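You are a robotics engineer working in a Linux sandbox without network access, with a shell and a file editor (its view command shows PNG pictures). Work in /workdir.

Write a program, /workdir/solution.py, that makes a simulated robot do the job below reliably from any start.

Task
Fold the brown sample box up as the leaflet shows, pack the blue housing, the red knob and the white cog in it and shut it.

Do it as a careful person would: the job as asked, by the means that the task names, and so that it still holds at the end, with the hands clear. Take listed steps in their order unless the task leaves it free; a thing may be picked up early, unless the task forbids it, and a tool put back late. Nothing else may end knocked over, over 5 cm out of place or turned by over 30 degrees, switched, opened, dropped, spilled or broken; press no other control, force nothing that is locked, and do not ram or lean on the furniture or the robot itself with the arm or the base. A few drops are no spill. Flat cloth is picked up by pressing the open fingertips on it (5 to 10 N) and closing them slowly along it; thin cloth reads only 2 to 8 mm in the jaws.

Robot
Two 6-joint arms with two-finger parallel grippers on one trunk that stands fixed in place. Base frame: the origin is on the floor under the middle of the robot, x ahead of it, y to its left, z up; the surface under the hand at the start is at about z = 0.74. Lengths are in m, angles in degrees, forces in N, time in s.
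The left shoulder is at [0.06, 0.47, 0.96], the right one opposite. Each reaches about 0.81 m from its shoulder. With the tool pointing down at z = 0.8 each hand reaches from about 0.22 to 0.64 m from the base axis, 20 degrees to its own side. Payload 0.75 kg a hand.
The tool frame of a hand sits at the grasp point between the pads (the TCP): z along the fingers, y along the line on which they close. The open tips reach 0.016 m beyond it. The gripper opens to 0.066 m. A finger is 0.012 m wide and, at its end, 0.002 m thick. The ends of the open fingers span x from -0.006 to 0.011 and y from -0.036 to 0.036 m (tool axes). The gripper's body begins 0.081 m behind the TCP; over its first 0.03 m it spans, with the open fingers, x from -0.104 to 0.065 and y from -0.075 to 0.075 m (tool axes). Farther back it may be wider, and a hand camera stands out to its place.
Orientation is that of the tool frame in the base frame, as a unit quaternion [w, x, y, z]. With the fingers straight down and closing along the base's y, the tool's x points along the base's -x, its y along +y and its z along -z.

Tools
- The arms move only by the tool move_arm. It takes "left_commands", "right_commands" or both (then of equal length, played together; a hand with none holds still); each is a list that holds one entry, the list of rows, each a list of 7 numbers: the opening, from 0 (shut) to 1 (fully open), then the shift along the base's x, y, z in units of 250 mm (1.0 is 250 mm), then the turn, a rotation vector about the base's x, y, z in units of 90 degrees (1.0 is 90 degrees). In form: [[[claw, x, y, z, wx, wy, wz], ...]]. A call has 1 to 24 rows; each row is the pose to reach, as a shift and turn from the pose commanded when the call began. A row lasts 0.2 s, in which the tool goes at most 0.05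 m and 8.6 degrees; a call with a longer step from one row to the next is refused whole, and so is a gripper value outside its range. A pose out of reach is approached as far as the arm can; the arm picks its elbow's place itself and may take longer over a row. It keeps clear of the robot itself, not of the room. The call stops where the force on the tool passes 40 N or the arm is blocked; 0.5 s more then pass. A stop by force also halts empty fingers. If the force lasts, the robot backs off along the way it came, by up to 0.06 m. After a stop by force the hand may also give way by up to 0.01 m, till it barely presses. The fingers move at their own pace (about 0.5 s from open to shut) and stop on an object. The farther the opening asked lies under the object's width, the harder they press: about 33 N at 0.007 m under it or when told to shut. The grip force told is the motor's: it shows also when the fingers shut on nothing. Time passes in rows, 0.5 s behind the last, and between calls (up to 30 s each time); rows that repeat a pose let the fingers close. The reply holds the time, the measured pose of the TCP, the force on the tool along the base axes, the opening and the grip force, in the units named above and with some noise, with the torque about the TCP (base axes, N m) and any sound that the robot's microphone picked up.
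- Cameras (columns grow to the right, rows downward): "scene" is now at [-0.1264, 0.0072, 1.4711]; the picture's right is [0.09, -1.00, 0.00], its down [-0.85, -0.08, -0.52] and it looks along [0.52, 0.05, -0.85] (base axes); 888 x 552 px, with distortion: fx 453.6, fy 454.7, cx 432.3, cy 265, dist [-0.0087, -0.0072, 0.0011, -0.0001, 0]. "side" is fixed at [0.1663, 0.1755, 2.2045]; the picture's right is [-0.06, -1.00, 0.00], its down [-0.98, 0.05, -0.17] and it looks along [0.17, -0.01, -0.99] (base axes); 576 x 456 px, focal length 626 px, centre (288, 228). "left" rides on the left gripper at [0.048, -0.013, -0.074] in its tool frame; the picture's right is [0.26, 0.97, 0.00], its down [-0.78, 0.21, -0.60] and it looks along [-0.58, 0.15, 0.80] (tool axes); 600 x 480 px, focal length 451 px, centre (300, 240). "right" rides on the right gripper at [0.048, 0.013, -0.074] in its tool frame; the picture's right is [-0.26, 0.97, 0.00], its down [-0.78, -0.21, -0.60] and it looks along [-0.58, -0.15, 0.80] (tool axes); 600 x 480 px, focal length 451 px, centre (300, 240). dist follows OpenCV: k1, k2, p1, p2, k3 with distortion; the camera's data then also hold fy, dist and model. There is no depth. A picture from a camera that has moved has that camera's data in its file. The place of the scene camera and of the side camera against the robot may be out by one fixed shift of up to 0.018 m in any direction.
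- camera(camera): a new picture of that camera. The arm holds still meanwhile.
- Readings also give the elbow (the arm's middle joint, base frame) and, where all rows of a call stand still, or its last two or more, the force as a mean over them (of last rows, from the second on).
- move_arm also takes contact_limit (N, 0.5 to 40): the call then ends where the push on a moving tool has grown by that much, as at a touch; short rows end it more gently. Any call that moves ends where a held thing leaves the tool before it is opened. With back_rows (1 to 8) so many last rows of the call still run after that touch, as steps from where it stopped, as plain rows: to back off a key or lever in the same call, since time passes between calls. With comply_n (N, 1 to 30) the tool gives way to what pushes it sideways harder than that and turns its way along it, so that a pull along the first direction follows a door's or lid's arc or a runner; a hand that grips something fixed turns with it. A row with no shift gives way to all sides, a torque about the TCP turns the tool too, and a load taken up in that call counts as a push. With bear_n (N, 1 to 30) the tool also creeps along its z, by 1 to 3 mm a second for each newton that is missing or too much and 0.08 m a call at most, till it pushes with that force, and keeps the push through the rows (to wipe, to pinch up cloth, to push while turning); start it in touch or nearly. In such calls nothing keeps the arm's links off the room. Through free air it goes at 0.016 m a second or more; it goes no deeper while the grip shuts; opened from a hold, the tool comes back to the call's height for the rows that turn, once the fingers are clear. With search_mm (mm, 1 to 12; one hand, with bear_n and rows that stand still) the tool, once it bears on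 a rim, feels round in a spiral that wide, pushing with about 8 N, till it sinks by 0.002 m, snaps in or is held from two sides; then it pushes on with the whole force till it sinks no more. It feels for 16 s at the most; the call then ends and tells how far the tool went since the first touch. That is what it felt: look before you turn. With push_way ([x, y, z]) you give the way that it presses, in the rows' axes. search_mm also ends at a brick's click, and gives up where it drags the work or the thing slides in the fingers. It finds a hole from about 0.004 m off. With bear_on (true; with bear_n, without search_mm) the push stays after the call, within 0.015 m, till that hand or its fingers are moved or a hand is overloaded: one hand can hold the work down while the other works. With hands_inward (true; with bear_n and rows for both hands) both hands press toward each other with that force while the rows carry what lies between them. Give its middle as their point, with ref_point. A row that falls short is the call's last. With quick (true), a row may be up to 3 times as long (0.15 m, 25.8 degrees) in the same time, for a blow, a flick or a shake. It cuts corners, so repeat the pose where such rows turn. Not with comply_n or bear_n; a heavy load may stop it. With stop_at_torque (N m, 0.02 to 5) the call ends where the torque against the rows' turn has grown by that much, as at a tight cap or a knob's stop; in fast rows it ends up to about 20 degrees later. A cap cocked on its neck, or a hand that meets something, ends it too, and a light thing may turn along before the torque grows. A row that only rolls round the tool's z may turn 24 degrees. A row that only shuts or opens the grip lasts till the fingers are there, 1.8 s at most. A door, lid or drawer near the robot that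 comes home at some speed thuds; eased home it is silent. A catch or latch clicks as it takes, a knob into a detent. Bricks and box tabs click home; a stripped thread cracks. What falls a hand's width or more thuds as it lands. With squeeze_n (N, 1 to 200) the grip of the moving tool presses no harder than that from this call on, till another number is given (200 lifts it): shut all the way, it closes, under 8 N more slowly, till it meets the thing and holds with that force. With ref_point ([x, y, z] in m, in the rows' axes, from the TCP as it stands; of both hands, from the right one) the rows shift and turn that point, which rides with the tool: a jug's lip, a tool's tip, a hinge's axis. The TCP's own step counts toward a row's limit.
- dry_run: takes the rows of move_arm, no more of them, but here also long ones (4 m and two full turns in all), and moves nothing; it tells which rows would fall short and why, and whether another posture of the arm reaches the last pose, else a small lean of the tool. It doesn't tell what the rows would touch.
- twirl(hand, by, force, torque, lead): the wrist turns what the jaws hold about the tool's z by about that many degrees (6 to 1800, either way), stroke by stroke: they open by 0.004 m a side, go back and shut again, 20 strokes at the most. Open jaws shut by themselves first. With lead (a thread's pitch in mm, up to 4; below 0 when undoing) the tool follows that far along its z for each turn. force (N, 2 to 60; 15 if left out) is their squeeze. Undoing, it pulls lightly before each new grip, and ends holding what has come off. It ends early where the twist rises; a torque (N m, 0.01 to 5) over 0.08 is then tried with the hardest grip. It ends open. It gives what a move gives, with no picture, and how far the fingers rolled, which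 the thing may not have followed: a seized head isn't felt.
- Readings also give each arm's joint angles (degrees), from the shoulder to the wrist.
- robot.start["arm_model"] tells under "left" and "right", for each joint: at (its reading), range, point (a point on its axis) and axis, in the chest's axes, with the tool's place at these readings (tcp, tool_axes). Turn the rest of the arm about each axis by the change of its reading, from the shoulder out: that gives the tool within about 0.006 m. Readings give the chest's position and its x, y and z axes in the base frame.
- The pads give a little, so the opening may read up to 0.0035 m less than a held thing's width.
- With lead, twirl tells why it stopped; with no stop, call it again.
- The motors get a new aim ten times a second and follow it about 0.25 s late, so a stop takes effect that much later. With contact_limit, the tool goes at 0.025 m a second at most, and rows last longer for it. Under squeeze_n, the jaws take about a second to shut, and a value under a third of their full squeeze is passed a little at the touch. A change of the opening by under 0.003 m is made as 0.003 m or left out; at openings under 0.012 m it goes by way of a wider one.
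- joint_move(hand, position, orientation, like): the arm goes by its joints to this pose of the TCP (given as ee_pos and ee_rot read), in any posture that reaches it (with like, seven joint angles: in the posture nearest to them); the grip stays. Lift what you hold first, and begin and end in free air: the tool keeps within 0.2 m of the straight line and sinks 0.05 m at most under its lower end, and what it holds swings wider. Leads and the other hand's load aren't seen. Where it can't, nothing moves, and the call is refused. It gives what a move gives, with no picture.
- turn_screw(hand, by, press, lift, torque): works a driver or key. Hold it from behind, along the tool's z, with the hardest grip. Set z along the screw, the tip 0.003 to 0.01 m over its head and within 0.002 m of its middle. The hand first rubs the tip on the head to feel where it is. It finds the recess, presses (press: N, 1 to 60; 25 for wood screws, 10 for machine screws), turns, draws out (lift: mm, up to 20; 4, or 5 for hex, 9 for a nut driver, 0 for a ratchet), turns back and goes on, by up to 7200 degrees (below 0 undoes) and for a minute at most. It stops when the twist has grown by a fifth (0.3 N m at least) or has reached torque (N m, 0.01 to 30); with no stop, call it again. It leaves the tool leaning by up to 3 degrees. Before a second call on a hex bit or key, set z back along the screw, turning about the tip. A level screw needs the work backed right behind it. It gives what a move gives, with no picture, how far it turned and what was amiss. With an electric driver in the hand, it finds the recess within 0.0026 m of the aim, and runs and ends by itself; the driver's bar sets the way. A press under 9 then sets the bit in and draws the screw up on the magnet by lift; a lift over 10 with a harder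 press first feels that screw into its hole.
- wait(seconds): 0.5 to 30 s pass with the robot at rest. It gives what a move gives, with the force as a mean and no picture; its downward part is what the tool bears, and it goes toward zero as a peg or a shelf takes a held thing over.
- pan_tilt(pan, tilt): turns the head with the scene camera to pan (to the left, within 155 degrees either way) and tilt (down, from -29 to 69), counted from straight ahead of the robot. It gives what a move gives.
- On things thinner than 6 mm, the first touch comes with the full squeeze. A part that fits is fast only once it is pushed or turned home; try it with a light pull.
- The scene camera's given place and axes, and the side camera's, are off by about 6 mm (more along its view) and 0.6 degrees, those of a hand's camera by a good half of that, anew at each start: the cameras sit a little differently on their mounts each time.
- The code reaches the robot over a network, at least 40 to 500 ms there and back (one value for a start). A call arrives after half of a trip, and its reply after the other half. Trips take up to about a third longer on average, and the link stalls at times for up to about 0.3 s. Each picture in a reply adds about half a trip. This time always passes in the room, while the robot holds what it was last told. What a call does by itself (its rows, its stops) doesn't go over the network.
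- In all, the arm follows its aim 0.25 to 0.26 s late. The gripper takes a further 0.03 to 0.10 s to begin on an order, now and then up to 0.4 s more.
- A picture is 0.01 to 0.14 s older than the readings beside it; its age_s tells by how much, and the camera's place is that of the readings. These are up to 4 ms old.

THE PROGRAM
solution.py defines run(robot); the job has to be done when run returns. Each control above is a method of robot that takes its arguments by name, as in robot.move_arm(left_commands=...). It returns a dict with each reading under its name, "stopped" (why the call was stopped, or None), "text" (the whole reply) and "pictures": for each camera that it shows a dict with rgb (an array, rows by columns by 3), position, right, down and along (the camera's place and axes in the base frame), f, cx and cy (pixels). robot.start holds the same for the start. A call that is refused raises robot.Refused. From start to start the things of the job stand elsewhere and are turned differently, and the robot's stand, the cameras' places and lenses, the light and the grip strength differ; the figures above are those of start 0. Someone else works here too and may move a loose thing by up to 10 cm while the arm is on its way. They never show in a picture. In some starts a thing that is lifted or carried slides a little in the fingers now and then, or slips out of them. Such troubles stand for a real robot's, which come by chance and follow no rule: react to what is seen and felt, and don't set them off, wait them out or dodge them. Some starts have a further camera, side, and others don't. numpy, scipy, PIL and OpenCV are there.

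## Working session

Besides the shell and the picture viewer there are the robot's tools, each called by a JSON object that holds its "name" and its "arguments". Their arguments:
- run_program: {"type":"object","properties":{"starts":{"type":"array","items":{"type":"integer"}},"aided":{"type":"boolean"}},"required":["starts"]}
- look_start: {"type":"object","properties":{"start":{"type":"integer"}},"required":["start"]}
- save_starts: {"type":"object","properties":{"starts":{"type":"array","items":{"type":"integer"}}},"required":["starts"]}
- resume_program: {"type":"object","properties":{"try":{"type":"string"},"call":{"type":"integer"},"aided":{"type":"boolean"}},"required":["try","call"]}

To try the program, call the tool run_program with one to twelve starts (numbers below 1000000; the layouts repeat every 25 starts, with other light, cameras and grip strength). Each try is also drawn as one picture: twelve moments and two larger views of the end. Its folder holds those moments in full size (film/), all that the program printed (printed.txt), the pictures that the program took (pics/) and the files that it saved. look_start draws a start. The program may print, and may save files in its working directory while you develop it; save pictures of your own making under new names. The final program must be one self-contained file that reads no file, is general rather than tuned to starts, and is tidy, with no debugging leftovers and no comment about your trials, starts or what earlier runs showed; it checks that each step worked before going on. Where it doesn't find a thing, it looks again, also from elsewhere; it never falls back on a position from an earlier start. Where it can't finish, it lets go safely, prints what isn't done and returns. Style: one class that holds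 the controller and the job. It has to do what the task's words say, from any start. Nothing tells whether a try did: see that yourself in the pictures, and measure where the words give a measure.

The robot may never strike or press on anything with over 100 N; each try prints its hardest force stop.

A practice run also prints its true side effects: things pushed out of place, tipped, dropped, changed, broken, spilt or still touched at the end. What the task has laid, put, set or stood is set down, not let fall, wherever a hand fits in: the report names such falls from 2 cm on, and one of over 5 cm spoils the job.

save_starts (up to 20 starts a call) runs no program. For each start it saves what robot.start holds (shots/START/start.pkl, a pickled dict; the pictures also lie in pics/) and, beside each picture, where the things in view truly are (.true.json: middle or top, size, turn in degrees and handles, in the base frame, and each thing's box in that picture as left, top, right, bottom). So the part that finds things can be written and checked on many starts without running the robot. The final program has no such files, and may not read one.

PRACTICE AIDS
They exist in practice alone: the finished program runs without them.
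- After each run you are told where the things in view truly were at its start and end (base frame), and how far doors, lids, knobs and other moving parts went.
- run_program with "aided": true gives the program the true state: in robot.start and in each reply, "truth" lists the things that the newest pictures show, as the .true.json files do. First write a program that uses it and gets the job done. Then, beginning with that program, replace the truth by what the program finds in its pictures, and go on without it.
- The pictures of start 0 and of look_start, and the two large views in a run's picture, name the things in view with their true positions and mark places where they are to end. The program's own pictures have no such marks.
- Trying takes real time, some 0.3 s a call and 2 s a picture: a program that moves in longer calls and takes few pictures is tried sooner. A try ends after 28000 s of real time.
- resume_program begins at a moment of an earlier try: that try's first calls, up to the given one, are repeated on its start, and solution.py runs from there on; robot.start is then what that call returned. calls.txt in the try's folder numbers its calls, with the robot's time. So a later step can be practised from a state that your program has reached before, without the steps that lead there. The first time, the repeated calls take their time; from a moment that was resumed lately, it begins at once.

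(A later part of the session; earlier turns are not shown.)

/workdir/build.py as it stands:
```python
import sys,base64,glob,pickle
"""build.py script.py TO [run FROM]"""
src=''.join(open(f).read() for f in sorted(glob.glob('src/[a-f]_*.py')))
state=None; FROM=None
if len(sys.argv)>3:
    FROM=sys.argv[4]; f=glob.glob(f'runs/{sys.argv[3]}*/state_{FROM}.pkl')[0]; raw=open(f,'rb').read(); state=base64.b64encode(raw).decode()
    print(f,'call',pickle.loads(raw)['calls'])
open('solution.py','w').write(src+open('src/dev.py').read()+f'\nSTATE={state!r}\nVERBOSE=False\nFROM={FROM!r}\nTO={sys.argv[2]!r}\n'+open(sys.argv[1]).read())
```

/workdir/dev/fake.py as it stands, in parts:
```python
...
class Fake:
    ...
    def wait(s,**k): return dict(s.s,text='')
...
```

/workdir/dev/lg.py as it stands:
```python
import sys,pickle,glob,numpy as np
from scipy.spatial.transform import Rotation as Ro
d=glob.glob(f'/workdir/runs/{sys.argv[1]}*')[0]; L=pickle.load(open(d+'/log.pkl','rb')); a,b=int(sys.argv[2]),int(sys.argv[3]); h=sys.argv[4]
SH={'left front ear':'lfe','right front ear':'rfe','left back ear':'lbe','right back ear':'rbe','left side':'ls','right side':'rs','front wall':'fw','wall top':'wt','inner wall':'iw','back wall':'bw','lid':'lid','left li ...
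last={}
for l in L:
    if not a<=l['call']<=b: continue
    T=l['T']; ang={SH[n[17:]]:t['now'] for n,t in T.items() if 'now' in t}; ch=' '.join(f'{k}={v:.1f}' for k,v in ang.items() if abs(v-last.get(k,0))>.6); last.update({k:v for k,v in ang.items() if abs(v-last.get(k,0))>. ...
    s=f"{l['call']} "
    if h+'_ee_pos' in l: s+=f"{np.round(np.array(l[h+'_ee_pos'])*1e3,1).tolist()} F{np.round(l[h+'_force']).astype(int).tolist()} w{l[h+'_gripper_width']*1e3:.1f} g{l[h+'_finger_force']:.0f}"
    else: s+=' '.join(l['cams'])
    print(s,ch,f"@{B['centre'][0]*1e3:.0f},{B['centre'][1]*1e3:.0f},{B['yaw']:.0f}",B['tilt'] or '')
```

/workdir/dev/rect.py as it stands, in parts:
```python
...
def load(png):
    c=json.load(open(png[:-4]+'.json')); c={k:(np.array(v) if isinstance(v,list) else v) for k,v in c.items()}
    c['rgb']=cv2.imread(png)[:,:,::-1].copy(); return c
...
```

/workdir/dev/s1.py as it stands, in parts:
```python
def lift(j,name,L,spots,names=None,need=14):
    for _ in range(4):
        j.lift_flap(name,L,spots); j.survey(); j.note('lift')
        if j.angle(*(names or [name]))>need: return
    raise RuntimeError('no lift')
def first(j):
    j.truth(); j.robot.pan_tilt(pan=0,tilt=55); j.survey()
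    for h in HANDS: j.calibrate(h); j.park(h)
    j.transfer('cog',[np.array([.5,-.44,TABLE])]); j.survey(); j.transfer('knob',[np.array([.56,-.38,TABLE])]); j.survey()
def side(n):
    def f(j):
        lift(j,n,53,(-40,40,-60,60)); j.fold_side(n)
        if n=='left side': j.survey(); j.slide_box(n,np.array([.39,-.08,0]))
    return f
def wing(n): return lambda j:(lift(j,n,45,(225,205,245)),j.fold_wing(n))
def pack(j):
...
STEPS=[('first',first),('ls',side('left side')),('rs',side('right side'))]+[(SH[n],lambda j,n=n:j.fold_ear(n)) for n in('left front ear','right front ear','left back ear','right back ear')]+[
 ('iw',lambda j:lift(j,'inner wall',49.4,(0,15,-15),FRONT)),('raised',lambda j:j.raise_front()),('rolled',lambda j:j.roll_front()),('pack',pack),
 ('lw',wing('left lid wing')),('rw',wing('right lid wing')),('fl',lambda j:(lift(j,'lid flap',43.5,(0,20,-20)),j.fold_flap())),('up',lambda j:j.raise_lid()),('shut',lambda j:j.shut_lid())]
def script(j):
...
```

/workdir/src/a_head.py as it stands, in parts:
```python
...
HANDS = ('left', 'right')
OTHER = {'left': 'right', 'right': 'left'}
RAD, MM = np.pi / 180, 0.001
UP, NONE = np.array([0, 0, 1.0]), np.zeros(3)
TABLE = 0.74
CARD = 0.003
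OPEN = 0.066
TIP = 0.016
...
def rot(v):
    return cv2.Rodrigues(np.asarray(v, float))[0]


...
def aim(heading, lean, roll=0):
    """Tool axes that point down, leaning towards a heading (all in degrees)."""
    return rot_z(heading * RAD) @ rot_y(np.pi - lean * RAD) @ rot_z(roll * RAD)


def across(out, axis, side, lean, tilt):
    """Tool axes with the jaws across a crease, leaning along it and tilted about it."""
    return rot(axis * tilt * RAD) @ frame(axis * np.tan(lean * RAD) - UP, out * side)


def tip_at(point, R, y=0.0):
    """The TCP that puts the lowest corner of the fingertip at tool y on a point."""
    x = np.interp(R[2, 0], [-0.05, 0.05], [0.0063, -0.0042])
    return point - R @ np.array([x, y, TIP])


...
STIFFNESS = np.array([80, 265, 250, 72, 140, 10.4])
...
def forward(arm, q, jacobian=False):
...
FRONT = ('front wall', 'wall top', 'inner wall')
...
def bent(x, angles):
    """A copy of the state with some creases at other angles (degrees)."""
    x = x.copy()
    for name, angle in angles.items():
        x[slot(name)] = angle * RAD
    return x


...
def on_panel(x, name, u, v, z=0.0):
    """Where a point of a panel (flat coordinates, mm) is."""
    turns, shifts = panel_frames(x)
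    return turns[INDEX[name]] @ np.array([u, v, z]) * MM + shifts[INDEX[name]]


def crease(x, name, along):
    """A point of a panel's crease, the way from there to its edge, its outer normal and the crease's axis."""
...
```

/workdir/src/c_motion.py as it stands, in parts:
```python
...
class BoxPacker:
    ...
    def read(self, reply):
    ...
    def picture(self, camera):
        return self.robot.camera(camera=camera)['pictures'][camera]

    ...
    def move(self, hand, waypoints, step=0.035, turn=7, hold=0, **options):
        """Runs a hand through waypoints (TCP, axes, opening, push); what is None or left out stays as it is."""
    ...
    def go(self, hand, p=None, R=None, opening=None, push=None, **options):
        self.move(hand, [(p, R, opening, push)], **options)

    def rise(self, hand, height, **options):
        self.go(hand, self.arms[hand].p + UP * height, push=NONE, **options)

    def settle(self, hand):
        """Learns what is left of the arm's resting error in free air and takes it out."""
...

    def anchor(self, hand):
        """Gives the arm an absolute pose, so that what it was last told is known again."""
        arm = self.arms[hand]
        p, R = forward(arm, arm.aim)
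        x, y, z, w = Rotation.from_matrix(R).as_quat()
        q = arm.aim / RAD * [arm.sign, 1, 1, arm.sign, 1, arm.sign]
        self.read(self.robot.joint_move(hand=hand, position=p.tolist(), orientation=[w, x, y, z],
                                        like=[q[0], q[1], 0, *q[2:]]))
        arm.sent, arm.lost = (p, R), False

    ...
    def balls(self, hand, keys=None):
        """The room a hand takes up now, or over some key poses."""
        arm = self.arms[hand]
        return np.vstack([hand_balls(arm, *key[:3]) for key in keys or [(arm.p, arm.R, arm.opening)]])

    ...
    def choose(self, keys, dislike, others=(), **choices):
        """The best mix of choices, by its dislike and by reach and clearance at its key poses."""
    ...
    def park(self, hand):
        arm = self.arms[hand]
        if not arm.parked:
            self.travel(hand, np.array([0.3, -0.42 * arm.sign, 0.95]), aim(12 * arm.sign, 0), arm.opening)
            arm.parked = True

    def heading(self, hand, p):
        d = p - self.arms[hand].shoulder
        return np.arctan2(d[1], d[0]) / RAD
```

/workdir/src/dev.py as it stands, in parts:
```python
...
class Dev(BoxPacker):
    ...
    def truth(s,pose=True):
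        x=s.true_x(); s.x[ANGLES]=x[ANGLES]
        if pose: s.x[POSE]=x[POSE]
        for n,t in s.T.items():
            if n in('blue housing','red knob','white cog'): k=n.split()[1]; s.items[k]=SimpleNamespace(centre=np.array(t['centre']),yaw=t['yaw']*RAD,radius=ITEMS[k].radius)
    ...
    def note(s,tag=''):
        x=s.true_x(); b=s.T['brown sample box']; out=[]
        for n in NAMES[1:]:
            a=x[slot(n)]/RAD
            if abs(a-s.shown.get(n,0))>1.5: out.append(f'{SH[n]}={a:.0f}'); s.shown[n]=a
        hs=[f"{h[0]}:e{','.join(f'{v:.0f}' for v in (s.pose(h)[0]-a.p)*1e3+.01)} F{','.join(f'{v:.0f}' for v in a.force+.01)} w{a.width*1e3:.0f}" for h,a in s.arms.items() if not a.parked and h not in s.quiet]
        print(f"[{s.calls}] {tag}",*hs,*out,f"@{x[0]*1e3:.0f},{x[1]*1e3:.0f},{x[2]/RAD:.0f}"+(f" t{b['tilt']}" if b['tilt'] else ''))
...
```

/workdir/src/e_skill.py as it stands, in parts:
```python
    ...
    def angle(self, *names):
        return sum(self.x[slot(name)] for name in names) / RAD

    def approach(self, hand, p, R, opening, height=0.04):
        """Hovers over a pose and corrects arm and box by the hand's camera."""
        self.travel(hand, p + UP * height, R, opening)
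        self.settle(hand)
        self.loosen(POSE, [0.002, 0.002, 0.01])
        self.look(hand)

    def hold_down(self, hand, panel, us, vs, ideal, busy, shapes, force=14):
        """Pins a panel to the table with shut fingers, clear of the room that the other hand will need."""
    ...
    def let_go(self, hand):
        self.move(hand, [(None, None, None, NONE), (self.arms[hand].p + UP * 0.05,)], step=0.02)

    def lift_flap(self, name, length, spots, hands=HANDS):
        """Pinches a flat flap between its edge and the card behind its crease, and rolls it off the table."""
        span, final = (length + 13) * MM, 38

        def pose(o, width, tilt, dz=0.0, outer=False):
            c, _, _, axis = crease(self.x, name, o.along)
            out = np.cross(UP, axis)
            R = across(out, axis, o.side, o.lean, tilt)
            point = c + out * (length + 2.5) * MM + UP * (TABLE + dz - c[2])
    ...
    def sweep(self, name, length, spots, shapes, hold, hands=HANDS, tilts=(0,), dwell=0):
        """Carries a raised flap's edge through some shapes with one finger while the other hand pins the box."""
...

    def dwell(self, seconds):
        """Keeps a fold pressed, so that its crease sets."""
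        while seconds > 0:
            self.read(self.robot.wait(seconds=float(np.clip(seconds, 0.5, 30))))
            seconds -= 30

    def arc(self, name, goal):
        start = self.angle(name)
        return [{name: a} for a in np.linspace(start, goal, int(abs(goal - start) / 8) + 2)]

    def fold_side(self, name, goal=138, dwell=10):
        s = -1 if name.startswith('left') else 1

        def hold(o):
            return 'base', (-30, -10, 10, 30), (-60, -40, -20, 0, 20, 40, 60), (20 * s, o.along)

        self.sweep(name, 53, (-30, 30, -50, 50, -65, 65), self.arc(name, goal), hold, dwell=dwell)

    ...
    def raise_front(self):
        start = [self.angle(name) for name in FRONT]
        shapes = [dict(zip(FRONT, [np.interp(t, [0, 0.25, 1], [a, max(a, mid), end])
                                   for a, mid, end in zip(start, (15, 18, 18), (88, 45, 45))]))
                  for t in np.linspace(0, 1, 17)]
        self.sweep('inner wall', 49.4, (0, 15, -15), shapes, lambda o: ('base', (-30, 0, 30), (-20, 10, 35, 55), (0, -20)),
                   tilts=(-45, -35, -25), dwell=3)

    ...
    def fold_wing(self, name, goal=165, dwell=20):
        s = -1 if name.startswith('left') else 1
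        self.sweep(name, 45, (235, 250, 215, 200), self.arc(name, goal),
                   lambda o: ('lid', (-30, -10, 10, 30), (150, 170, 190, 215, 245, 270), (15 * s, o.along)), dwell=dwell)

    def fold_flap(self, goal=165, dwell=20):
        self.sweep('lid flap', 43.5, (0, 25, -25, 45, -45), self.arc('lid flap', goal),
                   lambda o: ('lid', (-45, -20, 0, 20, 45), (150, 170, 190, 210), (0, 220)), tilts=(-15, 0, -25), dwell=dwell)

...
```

```bash
cd /workdir && cp -r src src_v2_pinch && python3 - <<'EOF'
s=open('src/e_skill.py').read()
a=s.index("    def lift_flap"); b=s.index("    def dwell")
new='''    def sweep(self, name, length, spots, prise, shapes, hold, tilts=(0,), dwell=0):
        """Carries a flap's edge through some shapes with one finger while the other hand pins the box.

        A flat flap is first prised up through the shapes of prise: the finger presses so hard on its edge that
        friction lifts it. That leaves a gap, through which the finger gets under it.
        """
        def pose(o, shape, back=0.0, force=1.0, deep=1.0):
            x = bent(self.x, shape)
            c, way, normal, axis = crease(x, name, o.along)
            out = np.cross(UP, axis)
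            slope = (np.arctan2(way[2], way @ out) / RAD + 90) % 360 - 90
            tilt = np.interp(slope, [28, 70], [o.ramp, o.tilt])
            R, down = across(out, axis, o.side, o.lean, tilt), -rot(axis * tilt * RAD) @ UP
            edge = c + way * length * MM + normal * CARD / 2
            depth = np.interp(slope, [22, 45, 65, 90, 150], [0.006, 0.014, 0.02, 0.02, 0.013]) * deep
            if slope <= 90 + tilt:
                point = edge + down * min(depth, (edge[2] - TABLE) / -down[2])
                push = np.cross(axis, down) * -np.interp(slope - tilt, [35, 60, 90], [11, 6, 3])
            else:
                point, push = edge - way * depth, -normal * np.interp(slope, [90, 150], [3, 7])
            return tip_at(point + out * back + UP * o.floor, R, o.side * OPEN / 2), R, OPEN, push * force, x

        def keys(o):
            return [(p, R, w, x) for p, R, w, _, x in (pose(o, shape) for shape in shapes[::-3] + shapes[:1])]

        def touch(shape, force):
            p, R = pose(o, shape, 0.008)[:2]
            self.go(hand, p + UP * 0.007, R, push=NONE, step=0.02, hold=1)
            self.settle(hand)
            if p[2] - tip_at(NONE, R, o.side * OPEN / 2)[2] < TABLE + o.floor + 0.002:
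                self.move(hand, [(p,), (None, None, None, -UP * 6)], step=0.005, hold=1)
                o.floor += self.pose(hand)[0][2] - arm.p[2]
            self.move(hand, [(*pose(o, shape)[:3], arm.push * 0.7 + inward * 3),
                             (None, None, None, arm.push * 0.5 + inward * force)], step=0.004, hold=1)

        o = self.choose(keys, lambda o: abs(abs(o.lean) - 10) / 40 + spots.index(o.along) / 20 + tilts.index(o.tilt) / 5
                        + (o.ramp + 14) / 20, hand=HANDS, along=spots, side=(1, -1), floor=[0.0],
                        lean=(0, 8, -8, 15, -15, 25, -25, 35, -35), ramp=(-14, -7), tilt=tilts)
        hand, arm = o.hand, self.arms[o.hand]
        self.hold_down(OTHER[hand], *hold(o), self.balls(hand, keys(o)), [key[3] for key in keys(o)], 26)
        self.approach(hand, *pose(o, shapes[0], 0.008)[:3])
        arm.at = np.array([0, o.side * OPEN / 2, TIP])
        inward = np.cross(crease(self.x, name, 0)[3], UP)
        c, way, _, _ = crease(self.x, name, 0)
        if c[2] + way[2] * length * MM < TABLE + 0.007:
            for force in prise[1] * np.array([1, 1, 1.15, 1.3]):
                touch(prise[0][0], force)
                self.move(hand, [(*pose(o, shape, deep=0)[:3], inward * force + UP * 2) for shape in prise[0]], hold=1)
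                held = self.resisted(hand)
                self.note(f'prised {held:.2f}')
                self.move(hand, [(*pose(o, prise[0][-1], deep=0)[:3], NONE), pose(o, prise[0][-1], 0.012, deep=0)[:3]])
                if held > 0.5:
                    break
        touch(shapes[0], 8)
        self.move(hand, [pose(o, shape)[:4] for shape in shapes], hold=1)
        self.dwell(dwell)
        back = [shape for shape in shapes[::-1] if sum(shape.values()) > 0.45 * sum(shapes[-1].values())]
        self.move(hand, [pose(o, shape, 0, 0)[:4] for shape in back] + [pose(o, back[-1], 0.012, 0)[:4]])
        self.rise(hand, 0.06)
        self.park(hand)
        self.let_go(OTHER[hand])

'''
s=s[:a]+new+s[b:]
s=s.replace('''    def arc(self, name, goal):
        start = self.angle(name)
        return [{name: a} for a in np.linspace(start, goal, int(abs(goal - start) / 8) + 2)]
''','''    def fold(self, name, length, spots, force, goal, hold, **options):
        start = self.angle(name)
        self.sweep(name, length, spots, ([{name: a} for a in range(0, 31, 4)], force),
                   [{name: a} for a in np.linspace(start, goal, int(abs(goal - start) / 7) + 2)], hold, **options)
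''')
s=s.replace("self.sweep(name, 53, (-30, 30, -50, 50, -65, 65), self.arc(name, goal), hold, dwell=dwell)","self.fold(name, 53, (-30, 30, -50, 50, -65, 65), 19, goal, hold, dwell=dwell)")
s=s.replace("""self.sweep(name, 45, (235, 250, 215, 200), self.arc(name, goal),
                   lambda""","""self.fold(name, 45, (235, 250, 215, 200), 19, goal,
                  lambda""")
s=s.replace("""self.sweep('lid flap', 43.5, (0, 25, -25, 45, -45), self.arc('lid flap', goal),
                   lambda""","""self.fold('lid flap', 43.5, (0, 25, -25, 45, -45), 21, goal,
                  lambda""")
s=s.replace("self.sweep('inner wall', 49.4, (0, 15, -15), shapes, lambda o:","prise = [dict(zip(FRONT, (a, a * 0.5, a * 0.45))) for a in range(0, 25, 2)]\n        self.sweep('inner wall', 49.4, (0, 15, -15), (prise, 12), shapes, lambda o:")
open('src/e_skill.py','w').write(s)
s=open('src/c_motion.py').read()
s=s.replace('''    def anchor(self, hand):''','''    def resisted(self, hand):
        """The share of its push that the hand meets; in free air the soft arm moves on instead."""
        arm = self.arms[hand]
        jacobian = forward(arm, arm.aim, True)
        torque = jacobian.T @ np.r_[arm.push, np.cross(arm.R @ arm.at, arm.push)]
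        return 1 - (arm.q - arm.aim) @ torque / (torque @ (torque / STIFFNESS))

    def anchor(self, hand):''')
open('src/c_motion.py','w').write(s)
s=open('dev/s1.py').read()
s=s[s.index("def first"):]
s=s.replace("lift(j,n,53,(-40,40,-60,60)); ","").replace("def wing(n): return lambda j:(lift(j,n,45,(225,205,245)),j.fold_wing(n))","def wing(n): return lambda j:j.fold_wing(n)").replace("('iw',lambda j:lift(j,'inner wall',49.4,(0,15,-15),FRONT)),","").replace("(lift(j,'lid flap',43.5,(0,20,-20)),j.fold_flap())","j.fold_flap()")
open('dev/s1.py','w').write(s)
EOF
cat dev/s1.py; python3 build.py dev/s1.py rbe 027 first; cat dev/fake.py
```

```text
def first(j):
    j.truth(); j.robot.pan_tilt(pan=0,tilt=55); j.survey()
    for h in HANDS: j.calibrate(h); j.park(h)
    j.transfer('cog',[np.array([.5,-.44,TABLE])]); j.survey(); j.transfer('knob',[np.array([.56,-.38,TABLE])]); j.survey()
def side(n):
    def f(j):
        j.fold_side(n)
        if n=='left side': j.survey(); j.slide_box(n,np.array([.39,-.08,0]))
    return f
def wing(n): return lambda j:j.fold_wing(n)
def pack(j):
    for n,uv in(('housing',(0,32)),('knob',(42,-27)),('cog',(-42,-27))): j.transfer(n,[on_panel(j.x,'base',*uv,1.5)]); j.survey()
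STEPS=[('first',first),('ls',side('left side')),('rs',side('right side'))]+[(SH[n],lambda j,n=n:j.fold_ear(n)) for n in('left front ear','right front ear','left back ear','right back ear')]+[
 ('raised',lambda j:j.raise_front()),('rolled',lambda j:j.roll_front()),('pack',pack),
 ('lw',wing('left lid wing')),('rw',wing('right lid wing')),('fl',lambda j:j.fold_flap()),('up',lambda j:j.raise_lid()),('shut',lambda j:j.shut_lid())]
def script(j):
    tags=[t for t,_ in STEPS]; a=tags.index(FROM)+1 if FROM else 0
    for t,f in STEPS[a:tags.index(TO)+1]: f(j); j.survey(); j.mark(t)
runs/027_start4/state_first.pkl call 43
"""kinematic stand-in for the robot: checks that the code runs and shows what the planner picks"""
import sys,pickle,numpy as np,os
from scipy.spatial.transform import Rotation as Ro
exec(open('solution.py').read()); os.chdir('/tmp')
class Fake:
    class Refused(Exception): pass
    def __init__(s,n):
        s.start=pickle.load(open(f'/workdir/shots/{n}/start.pkl','rb')); s.s=dict(s.start); s.s.pop('pictures'); s.rows=0
        import json; T=json.load(open(f'/workdir/shots/{n}/pics/000_scene.true.json')); s.start['truth']=T if isinstance(T,list) else T['things']
    def move_arm(s,**k):
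        for h in HANDS:
            if h+'_commands' in k:
                rows=np.array(k[h+'_commands'][0]); s.rows+=len(rows); d=np.diff(np.vstack([np.zeros(7),rows]),axis=0)
                assert np.linalg.norm(d[:,1:4],axis=1).max()<=.2001 and len(rows)<=24
                r=rows[-1]; s.s[h+'_ee_pos']=list(s.s[h+'_ee_pos']+r[1:4]*.25); q=s.s[h+'_ee_rot']
                q=(Ro.from_rotvec(r[4:]*np.pi/2)*Ro.from_quat([*q[1:],q[0]])).as_quat(); s.s[h+'_ee_rot']=[q[3],*q[:3]]; s.s[h+'_gripper_width']=r[0]*.066
        return dict(s.s,text='')
    def joint_move(s,hand,position,orientation,like): s.s[hand+'_ee_pos']=position; s.s[hand+'_ee_rot']=orientation; return dict(s.s,text='')
    def wait(s,**k): return dict(s.s,text='')
    pan_tilt=wait
    def camera(s,camera): return {'pictures':{camera:s.start['pictures'][camera]}}
STICTION*=0; DRAG*=0; SAG*=0; STIFFNESS=STIFFNESS*1e6
Dev.look=lambda *a,**k:0; Dev.note=lambda s,t='':t.startswith('==') and print(t,s.robot.r.rows*.2); fit_mount=lambda *a:None
first=[1]; t0=Dev.truth; VERBOSE=True
def truth(s,pose=True):
    if first: first.pop(); t0(s)
Dev.truth=truth
def after(name,f):
    g=getattr(Dev,name,None)
    def w(s,*a,**k):
        print(name,*[x for x in a if isinstance(x,str)]); r=g(s,*a,**k); s.x=bent(s.x,f(*a)); return r
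    if g: setattr(Dev,name,w)
after('lift_flap',lambda n,*a:{n:20}); after('fold_side',lambda n,*a:{n:80}); after('fold_ear',lambda n,*a:{n:80}); after('slide_box',lambda *a:{}); after('transfer',lambda *a:{})
after('raise_front',lambda:dict(zip(FRONT,(45,20,20)))); after('roll_front',lambda:dict(zip(FRONT,(90,90,90))))
after('fold_wing',lambda n,*a:{n:95}); after('fold_flap',lambda *a:{'lid flap':100}); after('raise_lid',lambda *a:{'back wall':14,'lid':5}); after('shut_lid',lambda *a:{'back wall':90,'lid':90})
run(Fake(int(sys.argv[1])))
```

{"name": "resume_program", "arguments": {"try": "027_start4", "call": 43, "aided": true}}

```text
start 4: the program ran to its end; ended at 152 s after 33 calls; force stops 0; side effects: none; picture: runs/034_start4/film.png
truly, at the start (base frame, m): brown sample box middle [0.435, -0.02, 0.741], turned -2.0 degrees; blue housing middle [0.62, 0.39, 0.75], turned 100.0 degrees; brown sample box inside top [0.435, -0.019, 0.743], turned -2.0 degrees; red knob middle [0.516, -0.27, 0.75], turned -91.0 degrees; white cog middle [0.295, -0.218, 0.75], turned -129.0 degrees; brown sample box left back ear middle [0.321, 0.091, 0.741], turned to 0.0 degrees (shut 90.0, open 0.0); brown sample box left lid wing middle [0.335, 0.198, 0.741], turned to 0.0 degrees (shut 90.0, open 0.0); brown sample box back wall middle [0.438, 0.088, 0.741], turned to -0.0 degrees (shut 90.0, open 0.0); brown sample box left side middle [0.317, -0.016, 0.741], turned to 0.0 degrees (shut 90.0, open 0.0); brown sample box lid middle [0.442, 0.191, 0.741], turned to 0.0 degrees (shut 90.0, open 0.0); brown sample box left front ear middle [0.313, -0.124, 0.741], turned to -0.0 degrees (shut 90.0, open 0.0); brown sample box front wall middle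 [0.431, -0.129, 0.741], turned to -0.0 degrees (shut 90.0, open 0.0); brown sample box wall top middle [0.43, -0.158, 0.741], turned to -0.0 degrees (shut 90.0, open 0.0); brown sample box inner wall middle [0.429, -0.188, 0.741], turned to -0.0 degrees (shut 90.0, open 0.0); brown sample box lid flap middle [0.446, 0.289, 0.741], turned to 0.0 degrees (shut 90.0, open 0.0); brown sample box right back ear middle [0.556, 0.083, 0.741], turned to 0.0 degrees (shut 90.0, open 0.0)
truly, at the end (base frame, m): brown sample box middle [0.297, 0.314, 0.742], turned -2.0 degrees; blue housing middle [0.62, 0.39, 0.75], turned 100.0 degrees; brown sample box inside top [0.297, 0.316, 0.743], turned -2.0 degrees; red knob middle [0.562, -0.378, 0.75], turned -60.0 degrees; white cog middle [0.499, -0.439, 0.75], turned -128.0 degrees; brown sample box left side middle [0.201, 0.318, 0.768], turned to 78.6 degrees (shut 90.0, open 0.0); brown sample box left back ear middle [0.205, 0.425, 0.767], turned to 0.4 degrees (shut 90.0, open 0.0); brown sample box left front ear middle [0.197, 0.211, 0.768], turned to 1.2 degrees (shut 90.0, open 0.0); brown sample box back wall middle [0.302, 0.422, 0.741], turned to 0.1 degrees (shut 90.0, open 0.0); brown sample box left lid wing middle [0.199, 0.533, 0.742], turned to 1.2 degrees (shut 90.0, open 0.0); brown sample box front wall middle [0.293, 0.206, 0.742], turned to -0.4 degrees (shut 90.0, open 0.0); brown sample box wall top middle [0.292, 0.176, 0.742], turned to 0.6 degrees (shut 90.0, open 0.0); brown sample box lid middle [0.306, 0.525, 0.741], turned to -0.0 degrees (shut 90.0, open 0.0); brown sample box inner wall middle [0.291, 0.147, 0.742], turned to 0.8 degrees (shut 90.0, open 0.0); brown sample box right side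 middle [0.415, 0.309, 0.742], turned to 0.6 degrees (shut 90.0, open 0.0); brown sample box right back ear middle [0.42, 0.417, 0.742], turned to 0.5 degrees (shut 90.0, open 0.0)
truly, parts that move: brown sample box left back ear turns from 90 (shut) to 0 (open) degrees: 0 at the start, 0 to 0.4 on the way, 0.4 at the end; brown sample box left lid wing turns from 90 (shut) to 0 (open) degrees: 0 at the start, 0 to 1.2 on the way, 1.2 at the end; brown sample box back wall turns from 90 (shut) to 0 (open) degrees: -0 at the start, -5.6 to 0.1 on the way, 0.1 at the end; brown sample box left side turns from 90 (shut) to 0 (open) degrees: 0 at the start, 0 to 133.2 on the way, 78.6 at the end; brown sample box lid turns from 90 (shut) to 0 (open) degrees: 0 at the start, -2.4 to 0 on the way, -0 at the end; brown sample box left front ear turns from 90 (shut) to 0 (open) degrees: -0 at the start, -0 to 1.2 on the way, 1.2 at the end; brown sample box front wall turns from 90 (shut) to 0 (open) degrees: -0 at the start, -0.4 to 0.4 on the way, -0.4 at the end; brown sample box wall top turns from 90 (shut) to 0 (open) degrees: -0 at the start, -0 to 0.6 on the way, 0.6 at the end
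[61] prised 0.54 l:e3,1,-3 F-7,5,30 w0 r:e23,-6,20 F-13,-5,6 w66 ls=57 @439,-20,-1
[68] peak l:e3,1,-2 F-6,6,29 w0 r:e-0,-2,-4 F-10,-7,6 w66 ls=133 @440,-20,-1
    left alon=-40 side=-1 lean=15 shar=0.7 cost=10.5 0s
RuntimeError('the left hand was stopped: out of reach') [('slide_box', 828), ('approach', 620), ('travel', 538), ('move', 452)]
[76] fail l:e0,0,0 F2,-1,5 w40 ls=79 @297,314,-2
```

```bash
cd /workdir && python3 dev/lg.py 034 66 76 left; tail -12 runs/034_start4/calls.txt
```

```text
66 [465.2, 49.7, 748.1] F[-7, 5, 28] w0.0 g28 ls=29.4 @440,-20,-1 
67 [465.2, 49.6, 748.2] F[-6, 6, 29] w0.0 g28  @440,-20,-1 
68 [465.3, 49.6, 748.2] F[-6, 6, 29] w0.0 g28 ls=132.6 @440,-20,-1 
69 [465.3, 49.5, 748.2] F[-7, 6, 30] w0.0 g28  @440,-20,-1 
70 [465.3, 49.5, 748.2] F[-7, 6, 30] w0.0 g28 ls=78.7 @440,-20,-1 
71 [465.3, 49.5, 748.2] F[-7, 6, 30] w0.0 g28  @440,-20,-1 
72 [465.3, 49.5, 748.2] F[-8, 6, 30] w0.0 g28  @440,-20,-1 
73 [464.5, 47.7, 803.0] F[11, -8, -9] w0.0 g29 bw=-5.6 lid=-2.4 @437,-21,-1 9
74 [302.6, 419.1, 947.3] F[8, -2, -2] w0.0 g28 bw=-2.3 ls=89.1 @269,378,-6 45
75 scene  @269,378,-6 45
76 [173.7, 346.7, 855.0] F[2, -1, 5] w40.0 g0 lw=1.2 bw=0.1 ls=78.6 lid=-0.0 lfe=1.2 iw=0.8 @297,314,-2 
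65 115.7 s move_arm
66 117.2 s move_arm
67 118.9 s move_arm
68 124.0 s move_arm
69 134.7 s wait
70 137.8 s move_arm
71 138.9 s move_arm
72 142.5 s move_arm
73 144.2 s move_arm
74 148.1 s move_arm
75 148.3 s camera
76 152.2 s move_arm
```

View /workdir/runs/034_start4/film.png

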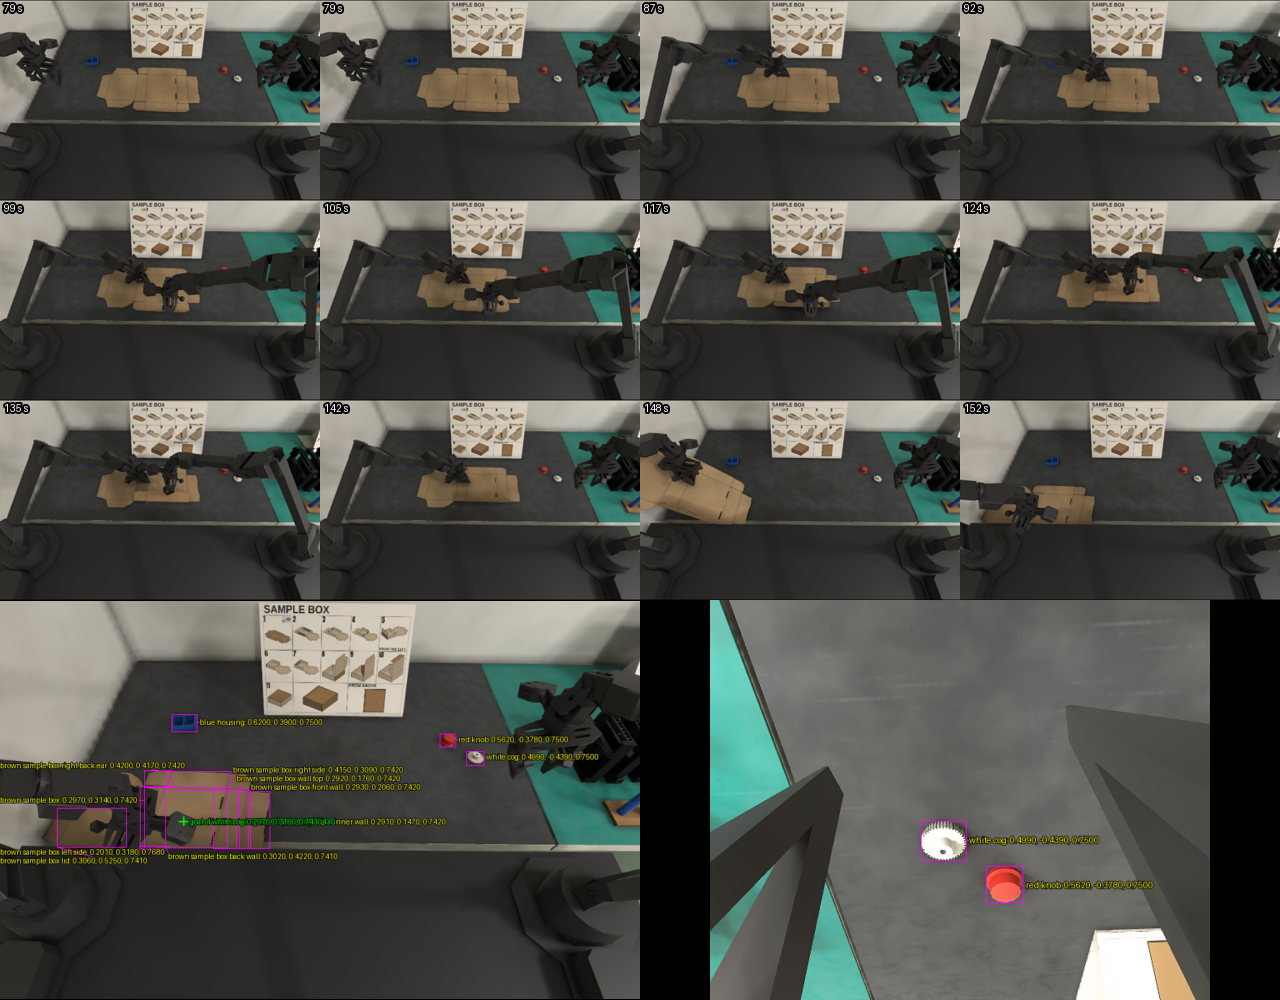

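```bash
cd /workdir && python3 dev/lg.py 034 44 66 left; python3 dev/lg.py 032 48 53 left;  python3 dev/lg.py 032 94 100 left; python3 dev/lg.py 030 48 53 left
```

```text
44 [468.5, 50.3, 794.5] F[-9, 6, 5] w0.0 g26  @435,-20,-2 
45 [469.8, 48.8, 794.7] F[-9, 7, 5] w0.0 g25  @435,-20,-2 
46 [467.9, 50.0, 793.3] F[13, -8, -8] w0.0 g25  @435,-20,-2 
47 left  @435,-20,-2 
48 [462.4, 49.7, 755.7] F[-8, 7, 6] w0.0 g26  @435,-20,-2 
49 [464.4, 47.4, 761.2] F[10, -6, -9] w0.0 g26  @435,-20,-2 
50 [463.2, 48.9, 759.4] F[12, -8, -9] w0.0 g26  @435,-20,-2 
51 [461.7, 48.8, 748.3] F[-14, 10, 34] w0.0 g27  @435,-20,-2 
52 [461.7, 48.8, 748.3] F[-13, 10, 33] w0.0 g27  @435,-20,-2 
53 [461.8, 48.7, 748.3] F[-12, 9, 33] w0.0 g28  @435,-20,-2 
54 [461.8, 48.7, 748.3] F[-12, 10, 33] w0.0 g27  @435,-20,-2 
55 right  @435,-20,-2 
56 [461.8, 48.7, 748.3] F[-13, 10, 32] w0.0 g27  @435,-20,-2 
57 [461.8, 48.7, 748.3] F[-12, 9, 33] w0.0 g28  @435,-20,-2 
58 [461.8, 48.7, 748.3] F[-12, 9, 34] w0.0 g28  @435,-20,-2 
59 [461.9, 48.7, 748.3] F[-12, 9, 34] w0.0 g28  @435,-21,-2 
60 [463.4, 48.9, 748.1] F[-8, 5, 30] w0.0 g28  @437,-21,-1 
61 [465.2, 49.7, 748.1] F[-7, 5, 30] w0.0 g28 ls=56.7 @439,-20,-1 
62 [465.1, 49.6, 748.2] F[-8, 7, 32] w0.0 g28 ls=29.4 @440,-20,-1 
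63 [465.1, 49.6, 748.2] F[-8, 7, 32] w0.0 g27  @440,-20,-1 
64 [465.1, 49.6, 748.2] F[-8, 7, 31] w0.0 g28  @440,-20,-1 
65 [465.1, 49.6, 748.2] F[-8, 7, 32] w0.0 g28  @440,-20,-1 
66 [465.2, 49.7, 748.1] F[-7, 5, 28] w0.0 g28  @440,-20,-1 
48 [445.2, 8.4, 761.6] F[0, 1, 5] w0.0 g25  @435,-20,-2 
49 [443.8, 7.9, 760.6] F[-11, 9, 4] w0.0 g26  @435,-20,-2 
50 [445.5, 6.0, 765.2] F[3, -2, -7] w0.0 g26  @435,-20,-2 
51 [444.7, 7.1, 752.6] F[4, -2, 26] w0.0 g26  @435,-20,-2 
52 [444.7, 7.1, 752.6] F[-2, 3, 26] w0.0 g25  @435,-20,-2 
53 [444.7, 7.1, 752.6] F[-4, 5, 26] w0.0 g26  @435,-20,-2 
94 [446.4, 7.4, 752.9] F[-1, 1, 24] w0.0 g26 ls=36.9 @437,-20,-1 
95 [446.4, 7.5, 752.9] F[-2, 2, 26] w0.0 g25 ls=14.2 @437,-20,-1 
96 [446.4, 7.5, 752.9] F[-2, 3, 25] w0.0 g26  @437,-20,-1 
97 [446.4, 7.5, 752.9] F[-2, 3, 26] w0.0 g26  @437,-20,-1 
98 [446.2, 4.6, 807.5] F[9, -9, -7] w0.0 g25  @437,-20,-1 
48 [445.9, 10.8, 760.4] F[3, -2, 4] w0.0 g26  @435,-20,-2 
49 [443.6, 6.4, 760.9] F[-11, 10, 4] w0.0 g26  @435,-20,-2 
50 [444.1, 7.0, 763.9] F[13, -12, -8] w0.0 g26  @435,-20,-2 
51 [443.0, 8.2, 752.6] F[-6, 6, 20] w0.0 g26  @435,-20,-2 
52 [443.0, 8.2, 752.6] F[-4, 5, 20] w0.0 g25  @435,-20,-2 
53 [443.0, 8.2, 752.6] F[-4, 4, 21] w0.0 g26  @435,-20,-2 
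```

```bash
cd /workdir && cat > dev/x2.py <<'EOF'
def script(j):
    s=j; hand='left'; arm=s.arms[hand]; first=True
    for lean,roll,F,w in [(45,0,18,0),(45,0,22,0),(25,0,26,0),(45,90,26,0),(45,0,26,.012),(45,45,26,0),(45,0,26,0),(35,0,30,0),(45,0,30,0),(45,0,30,.012),(15,0,30,0)]:
        s.truth(); point=on_panel(s.x,'base',0,30,1.5); R=aim(s.heading(hand,point),lean,roll); p=tip_at(point,R)
        if first: s.approach(hand,p,R,w); first=False
        s.go(hand,p+UP*.03,R,w); s.go(hand,p+UP*.008,R,w,step=.02,hold=1); s.settle(hand); arm.at=np.array([0,0,TIP])
        s.move(hand,[(p,),(None,None,None,-UP*F)],step=.005,hold=1); f=arm.force.copy()
        s.move(hand,[(None,None,None,-UP*F+[8,0,0]),(None,None,None,-UP*F-[8,0,0]),(None,None,None,-UP*F)],hold=3); s.robot.wait(seconds=15)
        s.move(hand,[(None,None,None,NONE),(arm.p+UP*.03,)],step=.02,hold=1); B=s.T['brown sample box']; print(lean,roll,F,w,f,B['centre'],B['tilt'])
        if B['centre'][2]>.745:
            s.go(hand,opening=.02,hold=3); B=s.T['brown sample box']; print('  opened',B['centre'],B['tilt'])
            if B['centre'][2]>.745:
                s.go(hand,opening=.066,hold=3); B=s.T['brown sample box']; print('  wide',B['centre'],B['tilt'])
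            if B['centre'][2]>.745: s.picture(hand); return
EOF
python3 build.py dev/x2.py x 027 first
```

```text
runs/027_start4/state_first.pkl call 43
```

{"name": "resume_program", "arguments": {"try": "027_start4", "call": 43, "aided": true}}

```text
start 4: the program ran to its end; ended at 91 s after 2 calls; force stops 0; side effects: none; picture: runs/035_start4/film.png
truly, at the start (base frame, m): brown sample box middle [0.435, -0.02, 0.741], turned -2.0 degrees; blue housing middle [0.62, 0.39, 0.75], turned 100.0 degrees; brown sample box inside top [0.435, -0.019, 0.743], turned -2.0 degrees; red knob middle [0.516, -0.27, 0.75], turned -91.0 degrees; white cog middle [0.295, -0.218, 0.75], turned -129.0 degrees; brown sample box left back ear middle [0.321, 0.091, 0.741], turned to 0.0 degrees (shut 90.0, open 0.0); brown sample box left lid wing middle [0.335, 0.198, 0.741], turned to 0.0 degrees (shut 90.0, open 0.0); brown sample box back wall middle [0.438, 0.088, 0.741], turned to -0.0 degrees (shut 90.0, open 0.0); brown sample box left side middle [0.317, -0.016, 0.741], turned to 0.0 degrees (shut 90.0, open 0.0); brown sample box lid middle [0.442, 0.191, 0.741], turned to 0.0 degrees (shut 90.0, open 0.0); brown sample box left front ear middle [0.313, -0.124, 0.741], turned to -0.0 degrees (shut 90.0, open 0.0); brown sample box front wall middle [0.431, -0.129, 0.741], turned to -0.0 degrees (shut 90.0, open 0.0); brown sample box wall top middle [0.43, -0.158, 0.741], turned to -0.0 degrees (shut 90.0, open 0.0); brown sample box inner wall middle [0.429, -0.188, 0.741], turned to -0.0 degrees (shut 90.0, open 0.0); brown sample box lid flap middle [0.446, 0.289, 0.741], turned to 0.0 degrees (shut 90.0, open 0.0); brown sample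 box right back ear middle [0.556, 0.083, 0.741], turned to 0.0 degrees (shut 90.0, open 0.0)
truly, at the end (base frame, m): brown sample box middle [0.435, -0.02, 0.741], turned -2.0 degrees; blue housing middle [0.62, 0.39, 0.75], turned 100.0 degrees; brown sample box inside top [0.435, -0.019, 0.743], turned -2.0 degrees; red knob middle [0.562, -0.378, 0.75], turned -60.0 degrees; white cog middle [0.499, -0.439, 0.75], turned -128.0 degrees; brown sample box back wall middle [0.438, 0.088, 0.741], turned to -0.0 degrees (shut 90.0, open 0.0); brown sample box right side middle [0.553, -0.024, 0.741], turned to 0.0 degrees (shut 90.0, open 0.0); brown sample box right back ear middle [0.556, 0.083, 0.741], turned to 0.0 degrees (shut 90.0, open 0.0); brown sample box left side middle [0.317, -0.016, 0.741], turned to 0.0 degrees (shut 90.0, open 0.0); brown sample box left back ear middle [0.321, 0.091, 0.741], turned to 0.0 degrees (shut 90.0, open 0.0); brown sample box front wall middle [0.431, -0.129, 0.741], turned to -0.0 degrees (shut 90.0, open 0.0); brown sample box lid middle [0.442, 0.191, 0.741], turned to 0.0 degrees (shut 90.0, open 0.0); brown sample box wall top middle [0.43, -0.158, 0.741], turned to -0.0 degrees (shut 90.0, open 0.0); brown sample box right front ear middle [0.549, -0.132, 0.741], turned to -0.0 degrees (shut 90.0, open 0.0); brown sample box left front ear middle [0.313, -0.124, 0.741], turned to -0.0 degrees (shut 90.0, open 0.0); brown sample box right lid wing middle [0.55, 0.19, 0.741], turned to 0.0 degrees (shut 90.0, open 0.0)
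truly, parts that move: brown sample box left back ear turns from 90 (shut) to 0 (open) degrees: 0 at the start, 0 to 0 on the way, 0 at the end; brown sample box left lid wing turns from 90 (shut) to 0 (open) degrees: 0 at the start, 0 to 0 on the way, 0 at the end; brown sample box back wall turns from 90 (shut) to 0 (open) degrees: -0 at the start, -0 to -0 on the way, -0 at the end; brown sample box left side turns from 90 (shut) to 0 (open) degrees: 0 at the start, 0 to 0 on the way, 0 at the end; brown sample box lid turns from 90 (shut) to 0 (open) degrees: 0 at the start, 0 to 0 on the way, 0 at the end; brown sample box left front ear turns from 90 (shut) to 0 (open) degrees: -0 at the start, -0 to -0 on the way, -0 at the end; brown sample box front wall turns from 90 (shut) to 0 (open) degrees: -0 at the start, -0 to -0 on the way, -0 at the end; brown sample box wall top turns from 90 (shut) to 0 (open) degrees: -0 at the start, -0 to -0 on the way, -0 at the end
RuntimeError('the left hand was stopped: out of reach') [('script', 1038), ('approach', 620), ('travel', 538), ('move', 452)]
[45] fail l:e0,0,0 F-7,10,3 w0 @435,-20,-2
```

```bash
cd /workdir && python3 - <<'EOF'
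import pickle
L=pickle.load(open('runs/035_start4/log.pkl','rb'))
for l in L: print(l['call'],l['text'][:700],'\n')
EOF
```

```text
44 time_s: 85.3
left_ee_pos: [0.4314, 0.1136, 0.9824]
left_ee_rot: [0.359, 0.767, -0.382, 0.371]
left_force: [-8.0, 5.6, 1.3]
left_moment: [-0.06, 0.05, -0.35]
left_gripper_width: 0.0329
left_finger_force: 0.0
left_joint angles: [31.3, 11.2, 0.0, 112.7, 89.6, 33.9, 87.2]
left_elbow: [0.1589, 0.409, 1.243]
right_ee_pos: [0.3012, -0.4175, 0.9517]
right_ee_rot: [0.005, -0.126, 0.992, 0.006]
right_force: [8.0, 2.0, 0.1]
right_moment: [-0.06, -0.2, 0.05]
right_gripper_width: 0.0421
right_finger_force: 0.1
right_joint angles: [11.8, -17.5, 0.0, 129.6, 0.6, 67.3, -3.0]
right_elbow: [0.0269, -0.4771, 1.2639]
left joints allow a turn about the tool's z of: [260.0, -80.0]
chest position: [-0.0, 0.0001, 0 

45 time_s: 90.6
left_ee_pos: [0.4358, 0.0174, 0.8072]
left_ee_rot: [0.371, 0.479, 0.785, -0.128]
left_force: [-7.2, 9.6, 3.1]
left_moment: [-0.1, -0.47, -0.31]
left_gripper_width: 0.0
left_finger_force: 25.4
left_joint angles: [50.3, 38.4, 0.0, 96.9, 176.3, 1.4, 171.2]
left_elbow: [0.2091, 0.2911, 1.158]
left hand out of reach, approached as far as the arm can: row 23 (row 23: joint 4, 6 at its end (1 is at the shoulder); short by 0.012 m and 6.0 degrees)
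right_ee_pos: [0.3012, -0.4175, 0.9517]
right_ee_rot: [0.005, -0.126, 0.992, 0.006]
right_force: [7.8, 2.4, 0.0]
right_moment: [-0.02, -0.21, 0.07]
right_gripper_width: 0.0421
right_finger_force: 0.0
right_joint angles: [11.8, -17.5, 0.0, 129. 
```

```bash
cd /workdir && python3 - <<'EOF'
import pickle,numpy as np
from scipy.spatial.transform import Rotation as Ro
np.set_printoptions(precision=2,suppress=True)
for r in ('034','032'):
  L=pickle.load(open(f'runs/{r}_start4/log.pkl','rb'))
  l=[l for l in L if l['call']==52][0]; q=l['left_ee_rot']; R=Ro.from_quat([*q[1:],q[0]]).as_matrix(); print(R,l['left_joint angles'])
EOF
sed -i 's/in \[(45,0,18,0).*\]:/in [(35,0,18,0),(35,0,22,0),(25,0,26,0),(35,90,26,0),(35,0,26,.012),(35,45,26,0),(35,0,26,0),(25,0,30,0),(35,45,30,0),(35,0,30,0),(35,0,30,.012),(15,0,30,0)]:/; s/aim(s.heading(hand,point),lean,roll)/aim(s.heading(hand,point)-40,lean,roll)/; s/.base.,0,30,1.5/"base",0,60,1.5/' dev/x2.py; python3 build.py dev/x2.py x 027 first
```

```text
[[-1.    0.    0.04]
 [-0.02  0.72 -0.69]
 [-0.03 -0.7  -0.72]] [35.6, 51.1, 0.0, 83.4, 69.2, 35.7, -19.3]
[[-1.    0.05  0.  ]
 [ 0.04  0.82 -0.56]
 [-0.03 -0.56 -0.83]] [42.3, 53.2, 0.0, 72.4, 42.7, 37.8, 8.8]
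runs/027_start4/state_first.pkl call 43
```

{"name": "resume_program", "arguments": {"try": "027_start4", "call": 43, "aided": true}}

```text
start 4: the program ran to its end; ended at 165 s after 28 calls; force stops 0; side effects: none; picture: runs/036_start4/film.png
truly, at the start (base frame, m): brown sample box middle [0.435, -0.02, 0.741], turned -2.0 degrees; blue housing middle [0.62, 0.39, 0.75], turned 100.0 degrees; brown sample box inside top [0.435, -0.019, 0.743], turned -2.0 degrees; red knob middle [0.516, -0.27, 0.75], turned -91.0 degrees; white cog middle [0.295, -0.218, 0.75], turned -129.0 degrees; brown sample box left back ear middle [0.321, 0.091, 0.741], turned to 0.0 degrees (shut 90.0, open 0.0); brown sample box left lid wing middle [0.335, 0.198, 0.741], turned to 0.0 degrees (shut 90.0, open 0.0); brown sample box back wall middle [0.438, 0.088, 0.741], turned to -0.0 degrees (shut 90.0, open 0.0); brown sample box left side middle [0.317, -0.016, 0.741], turned to 0.0 degrees (shut 90.0, open 0.0); brown sample box lid middle [0.442, 0.191, 0.741], turned to 0.0 degrees (shut 90.0, open 0.0); brown sample box left front ear middle [0.313, -0.124, 0.741], turned to -0.0 degrees (shut 90.0, open 0.0); brown sample box front wall middle [0.431, -0.129, 0.741], turned to -0.0 degrees (shut 90.0, open 0.0); brown sample box wall top middle [0.43, -0.158, 0.741], turned to -0.0 degrees (shut 90.0, open 0.0); brown sample box inner wall middle [0.429, -0.188, 0.741], turned to -0.0 degrees (shut 90.0, open 0.0); brown sample box lid flap middle [0.446, 0.289, 0.741], turned to 0.0 degrees (shut 90.0, open 0.0); brown sample box right back ear middle [0.556, 0.083, 0.741], turned to 0.0 degrees (shut 90.0, open 0.0)
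truly, at the end (base frame, m): brown sample box middle [0.436, -0.022, 0.742], turned -2.0 degrees; blue housing middle [0.62, 0.39, 0.75], turned 100.0 degrees; brown sample box inside top [0.436, -0.02, 0.743], turned -2.0 degrees; red knob middle [0.562, -0.378, 0.75], turned -60.0 degrees; white cog middle [0.499, -0.439, 0.75], turned -128.0 degrees; brown sample box back wall middle [0.44, 0.086, 0.742], turned to 0.0 degrees (shut 90.0, open 0.0); brown sample box right back ear middle [0.558, 0.081, 0.742], turned to 0.0 degrees (shut 90.0, open 0.0); brown sample box left back ear middle [0.322, 0.09, 0.742], turned to 0.0 degrees (shut 90.0, open 0.0); brown sample box right side middle [0.554, -0.026, 0.742], turned to 0.0 degrees (shut 90.0, open 0.0); brown sample box left side middle [0.318, -0.017, 0.742], turned to 0.0 degrees (shut 90.0, open 0.0); brown sample box lid middle [0.444, 0.189, 0.742], turned to -0.0 degrees (shut 90.0, open 0.0); brown sample box right lid wing middle [0.551, 0.189, 0.742], turned to 0.0 degrees (shut 90.0, open 0.0); brown sample box left lid wing middle [0.337, 0.197, 0.742], turned to 0.0 degrees (shut 90.0, open 0.0); brown sample box front wall middle [0.432, -0.13, 0.742], turned to 0.0 degrees (shut 90.0, open 0.0); brown sample box wall top middle [0.431, -0.16, 0.742], turned to -0.0 degrees (shut 90.0, open 0.0); brown sample box right front ear middle [0.55, -0.134, 0.742], turned to 0.0 degrees (shut 90.0, open 0.0)
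truly, parts that move: brown sample box left back ear turns from 90 (shut) to 0 (open) degrees: 0 at the start, 0 to 0 on the way, 0 at the end; brown sample box left lid wing turns from 90 (shut) to 0 (open) degrees: 0 at the start, 0 to 0 on the way, 0 at the end; brown sample box back wall turns from 90 (shut) to 0 (open) degrees: -0 at the start, -0 to -0 on the way, 0 at the end; brown sample box left side turns from 90 (shut) to 0 (open) degrees: 0 at the start, 0 to 0 on the way, 0 at the end; brown sample box lid turns from 90 (shut) to 0 (open) degrees: 0 at the start, 0 to 0 on the way, -0 at the end; brown sample box left front ear turns from 90 (shut) to 0 (open) degrees: -0 at the start, -0 to -0 on the way, 0 at the end; brown sample box front wall turns from 90 (shut) to 0 (open) degrees: -0 at the start, -0 to -0 on the way, 0 at the end; brown sample box wall top turns from 90 (shut) to 0 (open) degrees: -0 at the start, -0 to -0 on the way, -0 at the end
35 0 18 0 [-13.1  13.6  29.2] [0.436, -0.022, 0.742] 0
35 0 22 0 [ 1.6 -2.8 22.8] [0.436, -0.022, 0.742] 0
25 0 26 0 [-5.2  6.2 31. ] [0.436, -0.022, 0.742] 0
RuntimeError('the left hand was stopped: out of reach') [('run', 1026), ('script', 1039), ('go', 455), ('move', 452)]
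[71] fail l:e0,0,0 F-7,7,4 w0 @436,-22,-2
```

```bash
cd /workdir && sed -i 's/in \[(35,0,18,0).*\]:/in [(45,-90,16,0),(45,-45,20,0),(45,-90,20,0),(35,-90,26,0),(35,-45,26,0),(45,-45,26,0),(45,-90,23,0),(45,-90,26,.008),(45,-90,26,0),(35,-90,30,0),(45,-90,30,0)]:/; s/aim(s.heading(hand,point)-40,lean,roll)/aim(-92,lean,roll)/; s/"base",0,60,1.5/"base",30,60,1.5/' dev/x2.py; python3 build.py dev/x2.py x 027 first
```

```text
runs/027_start4/state_first.pkl call 43
```

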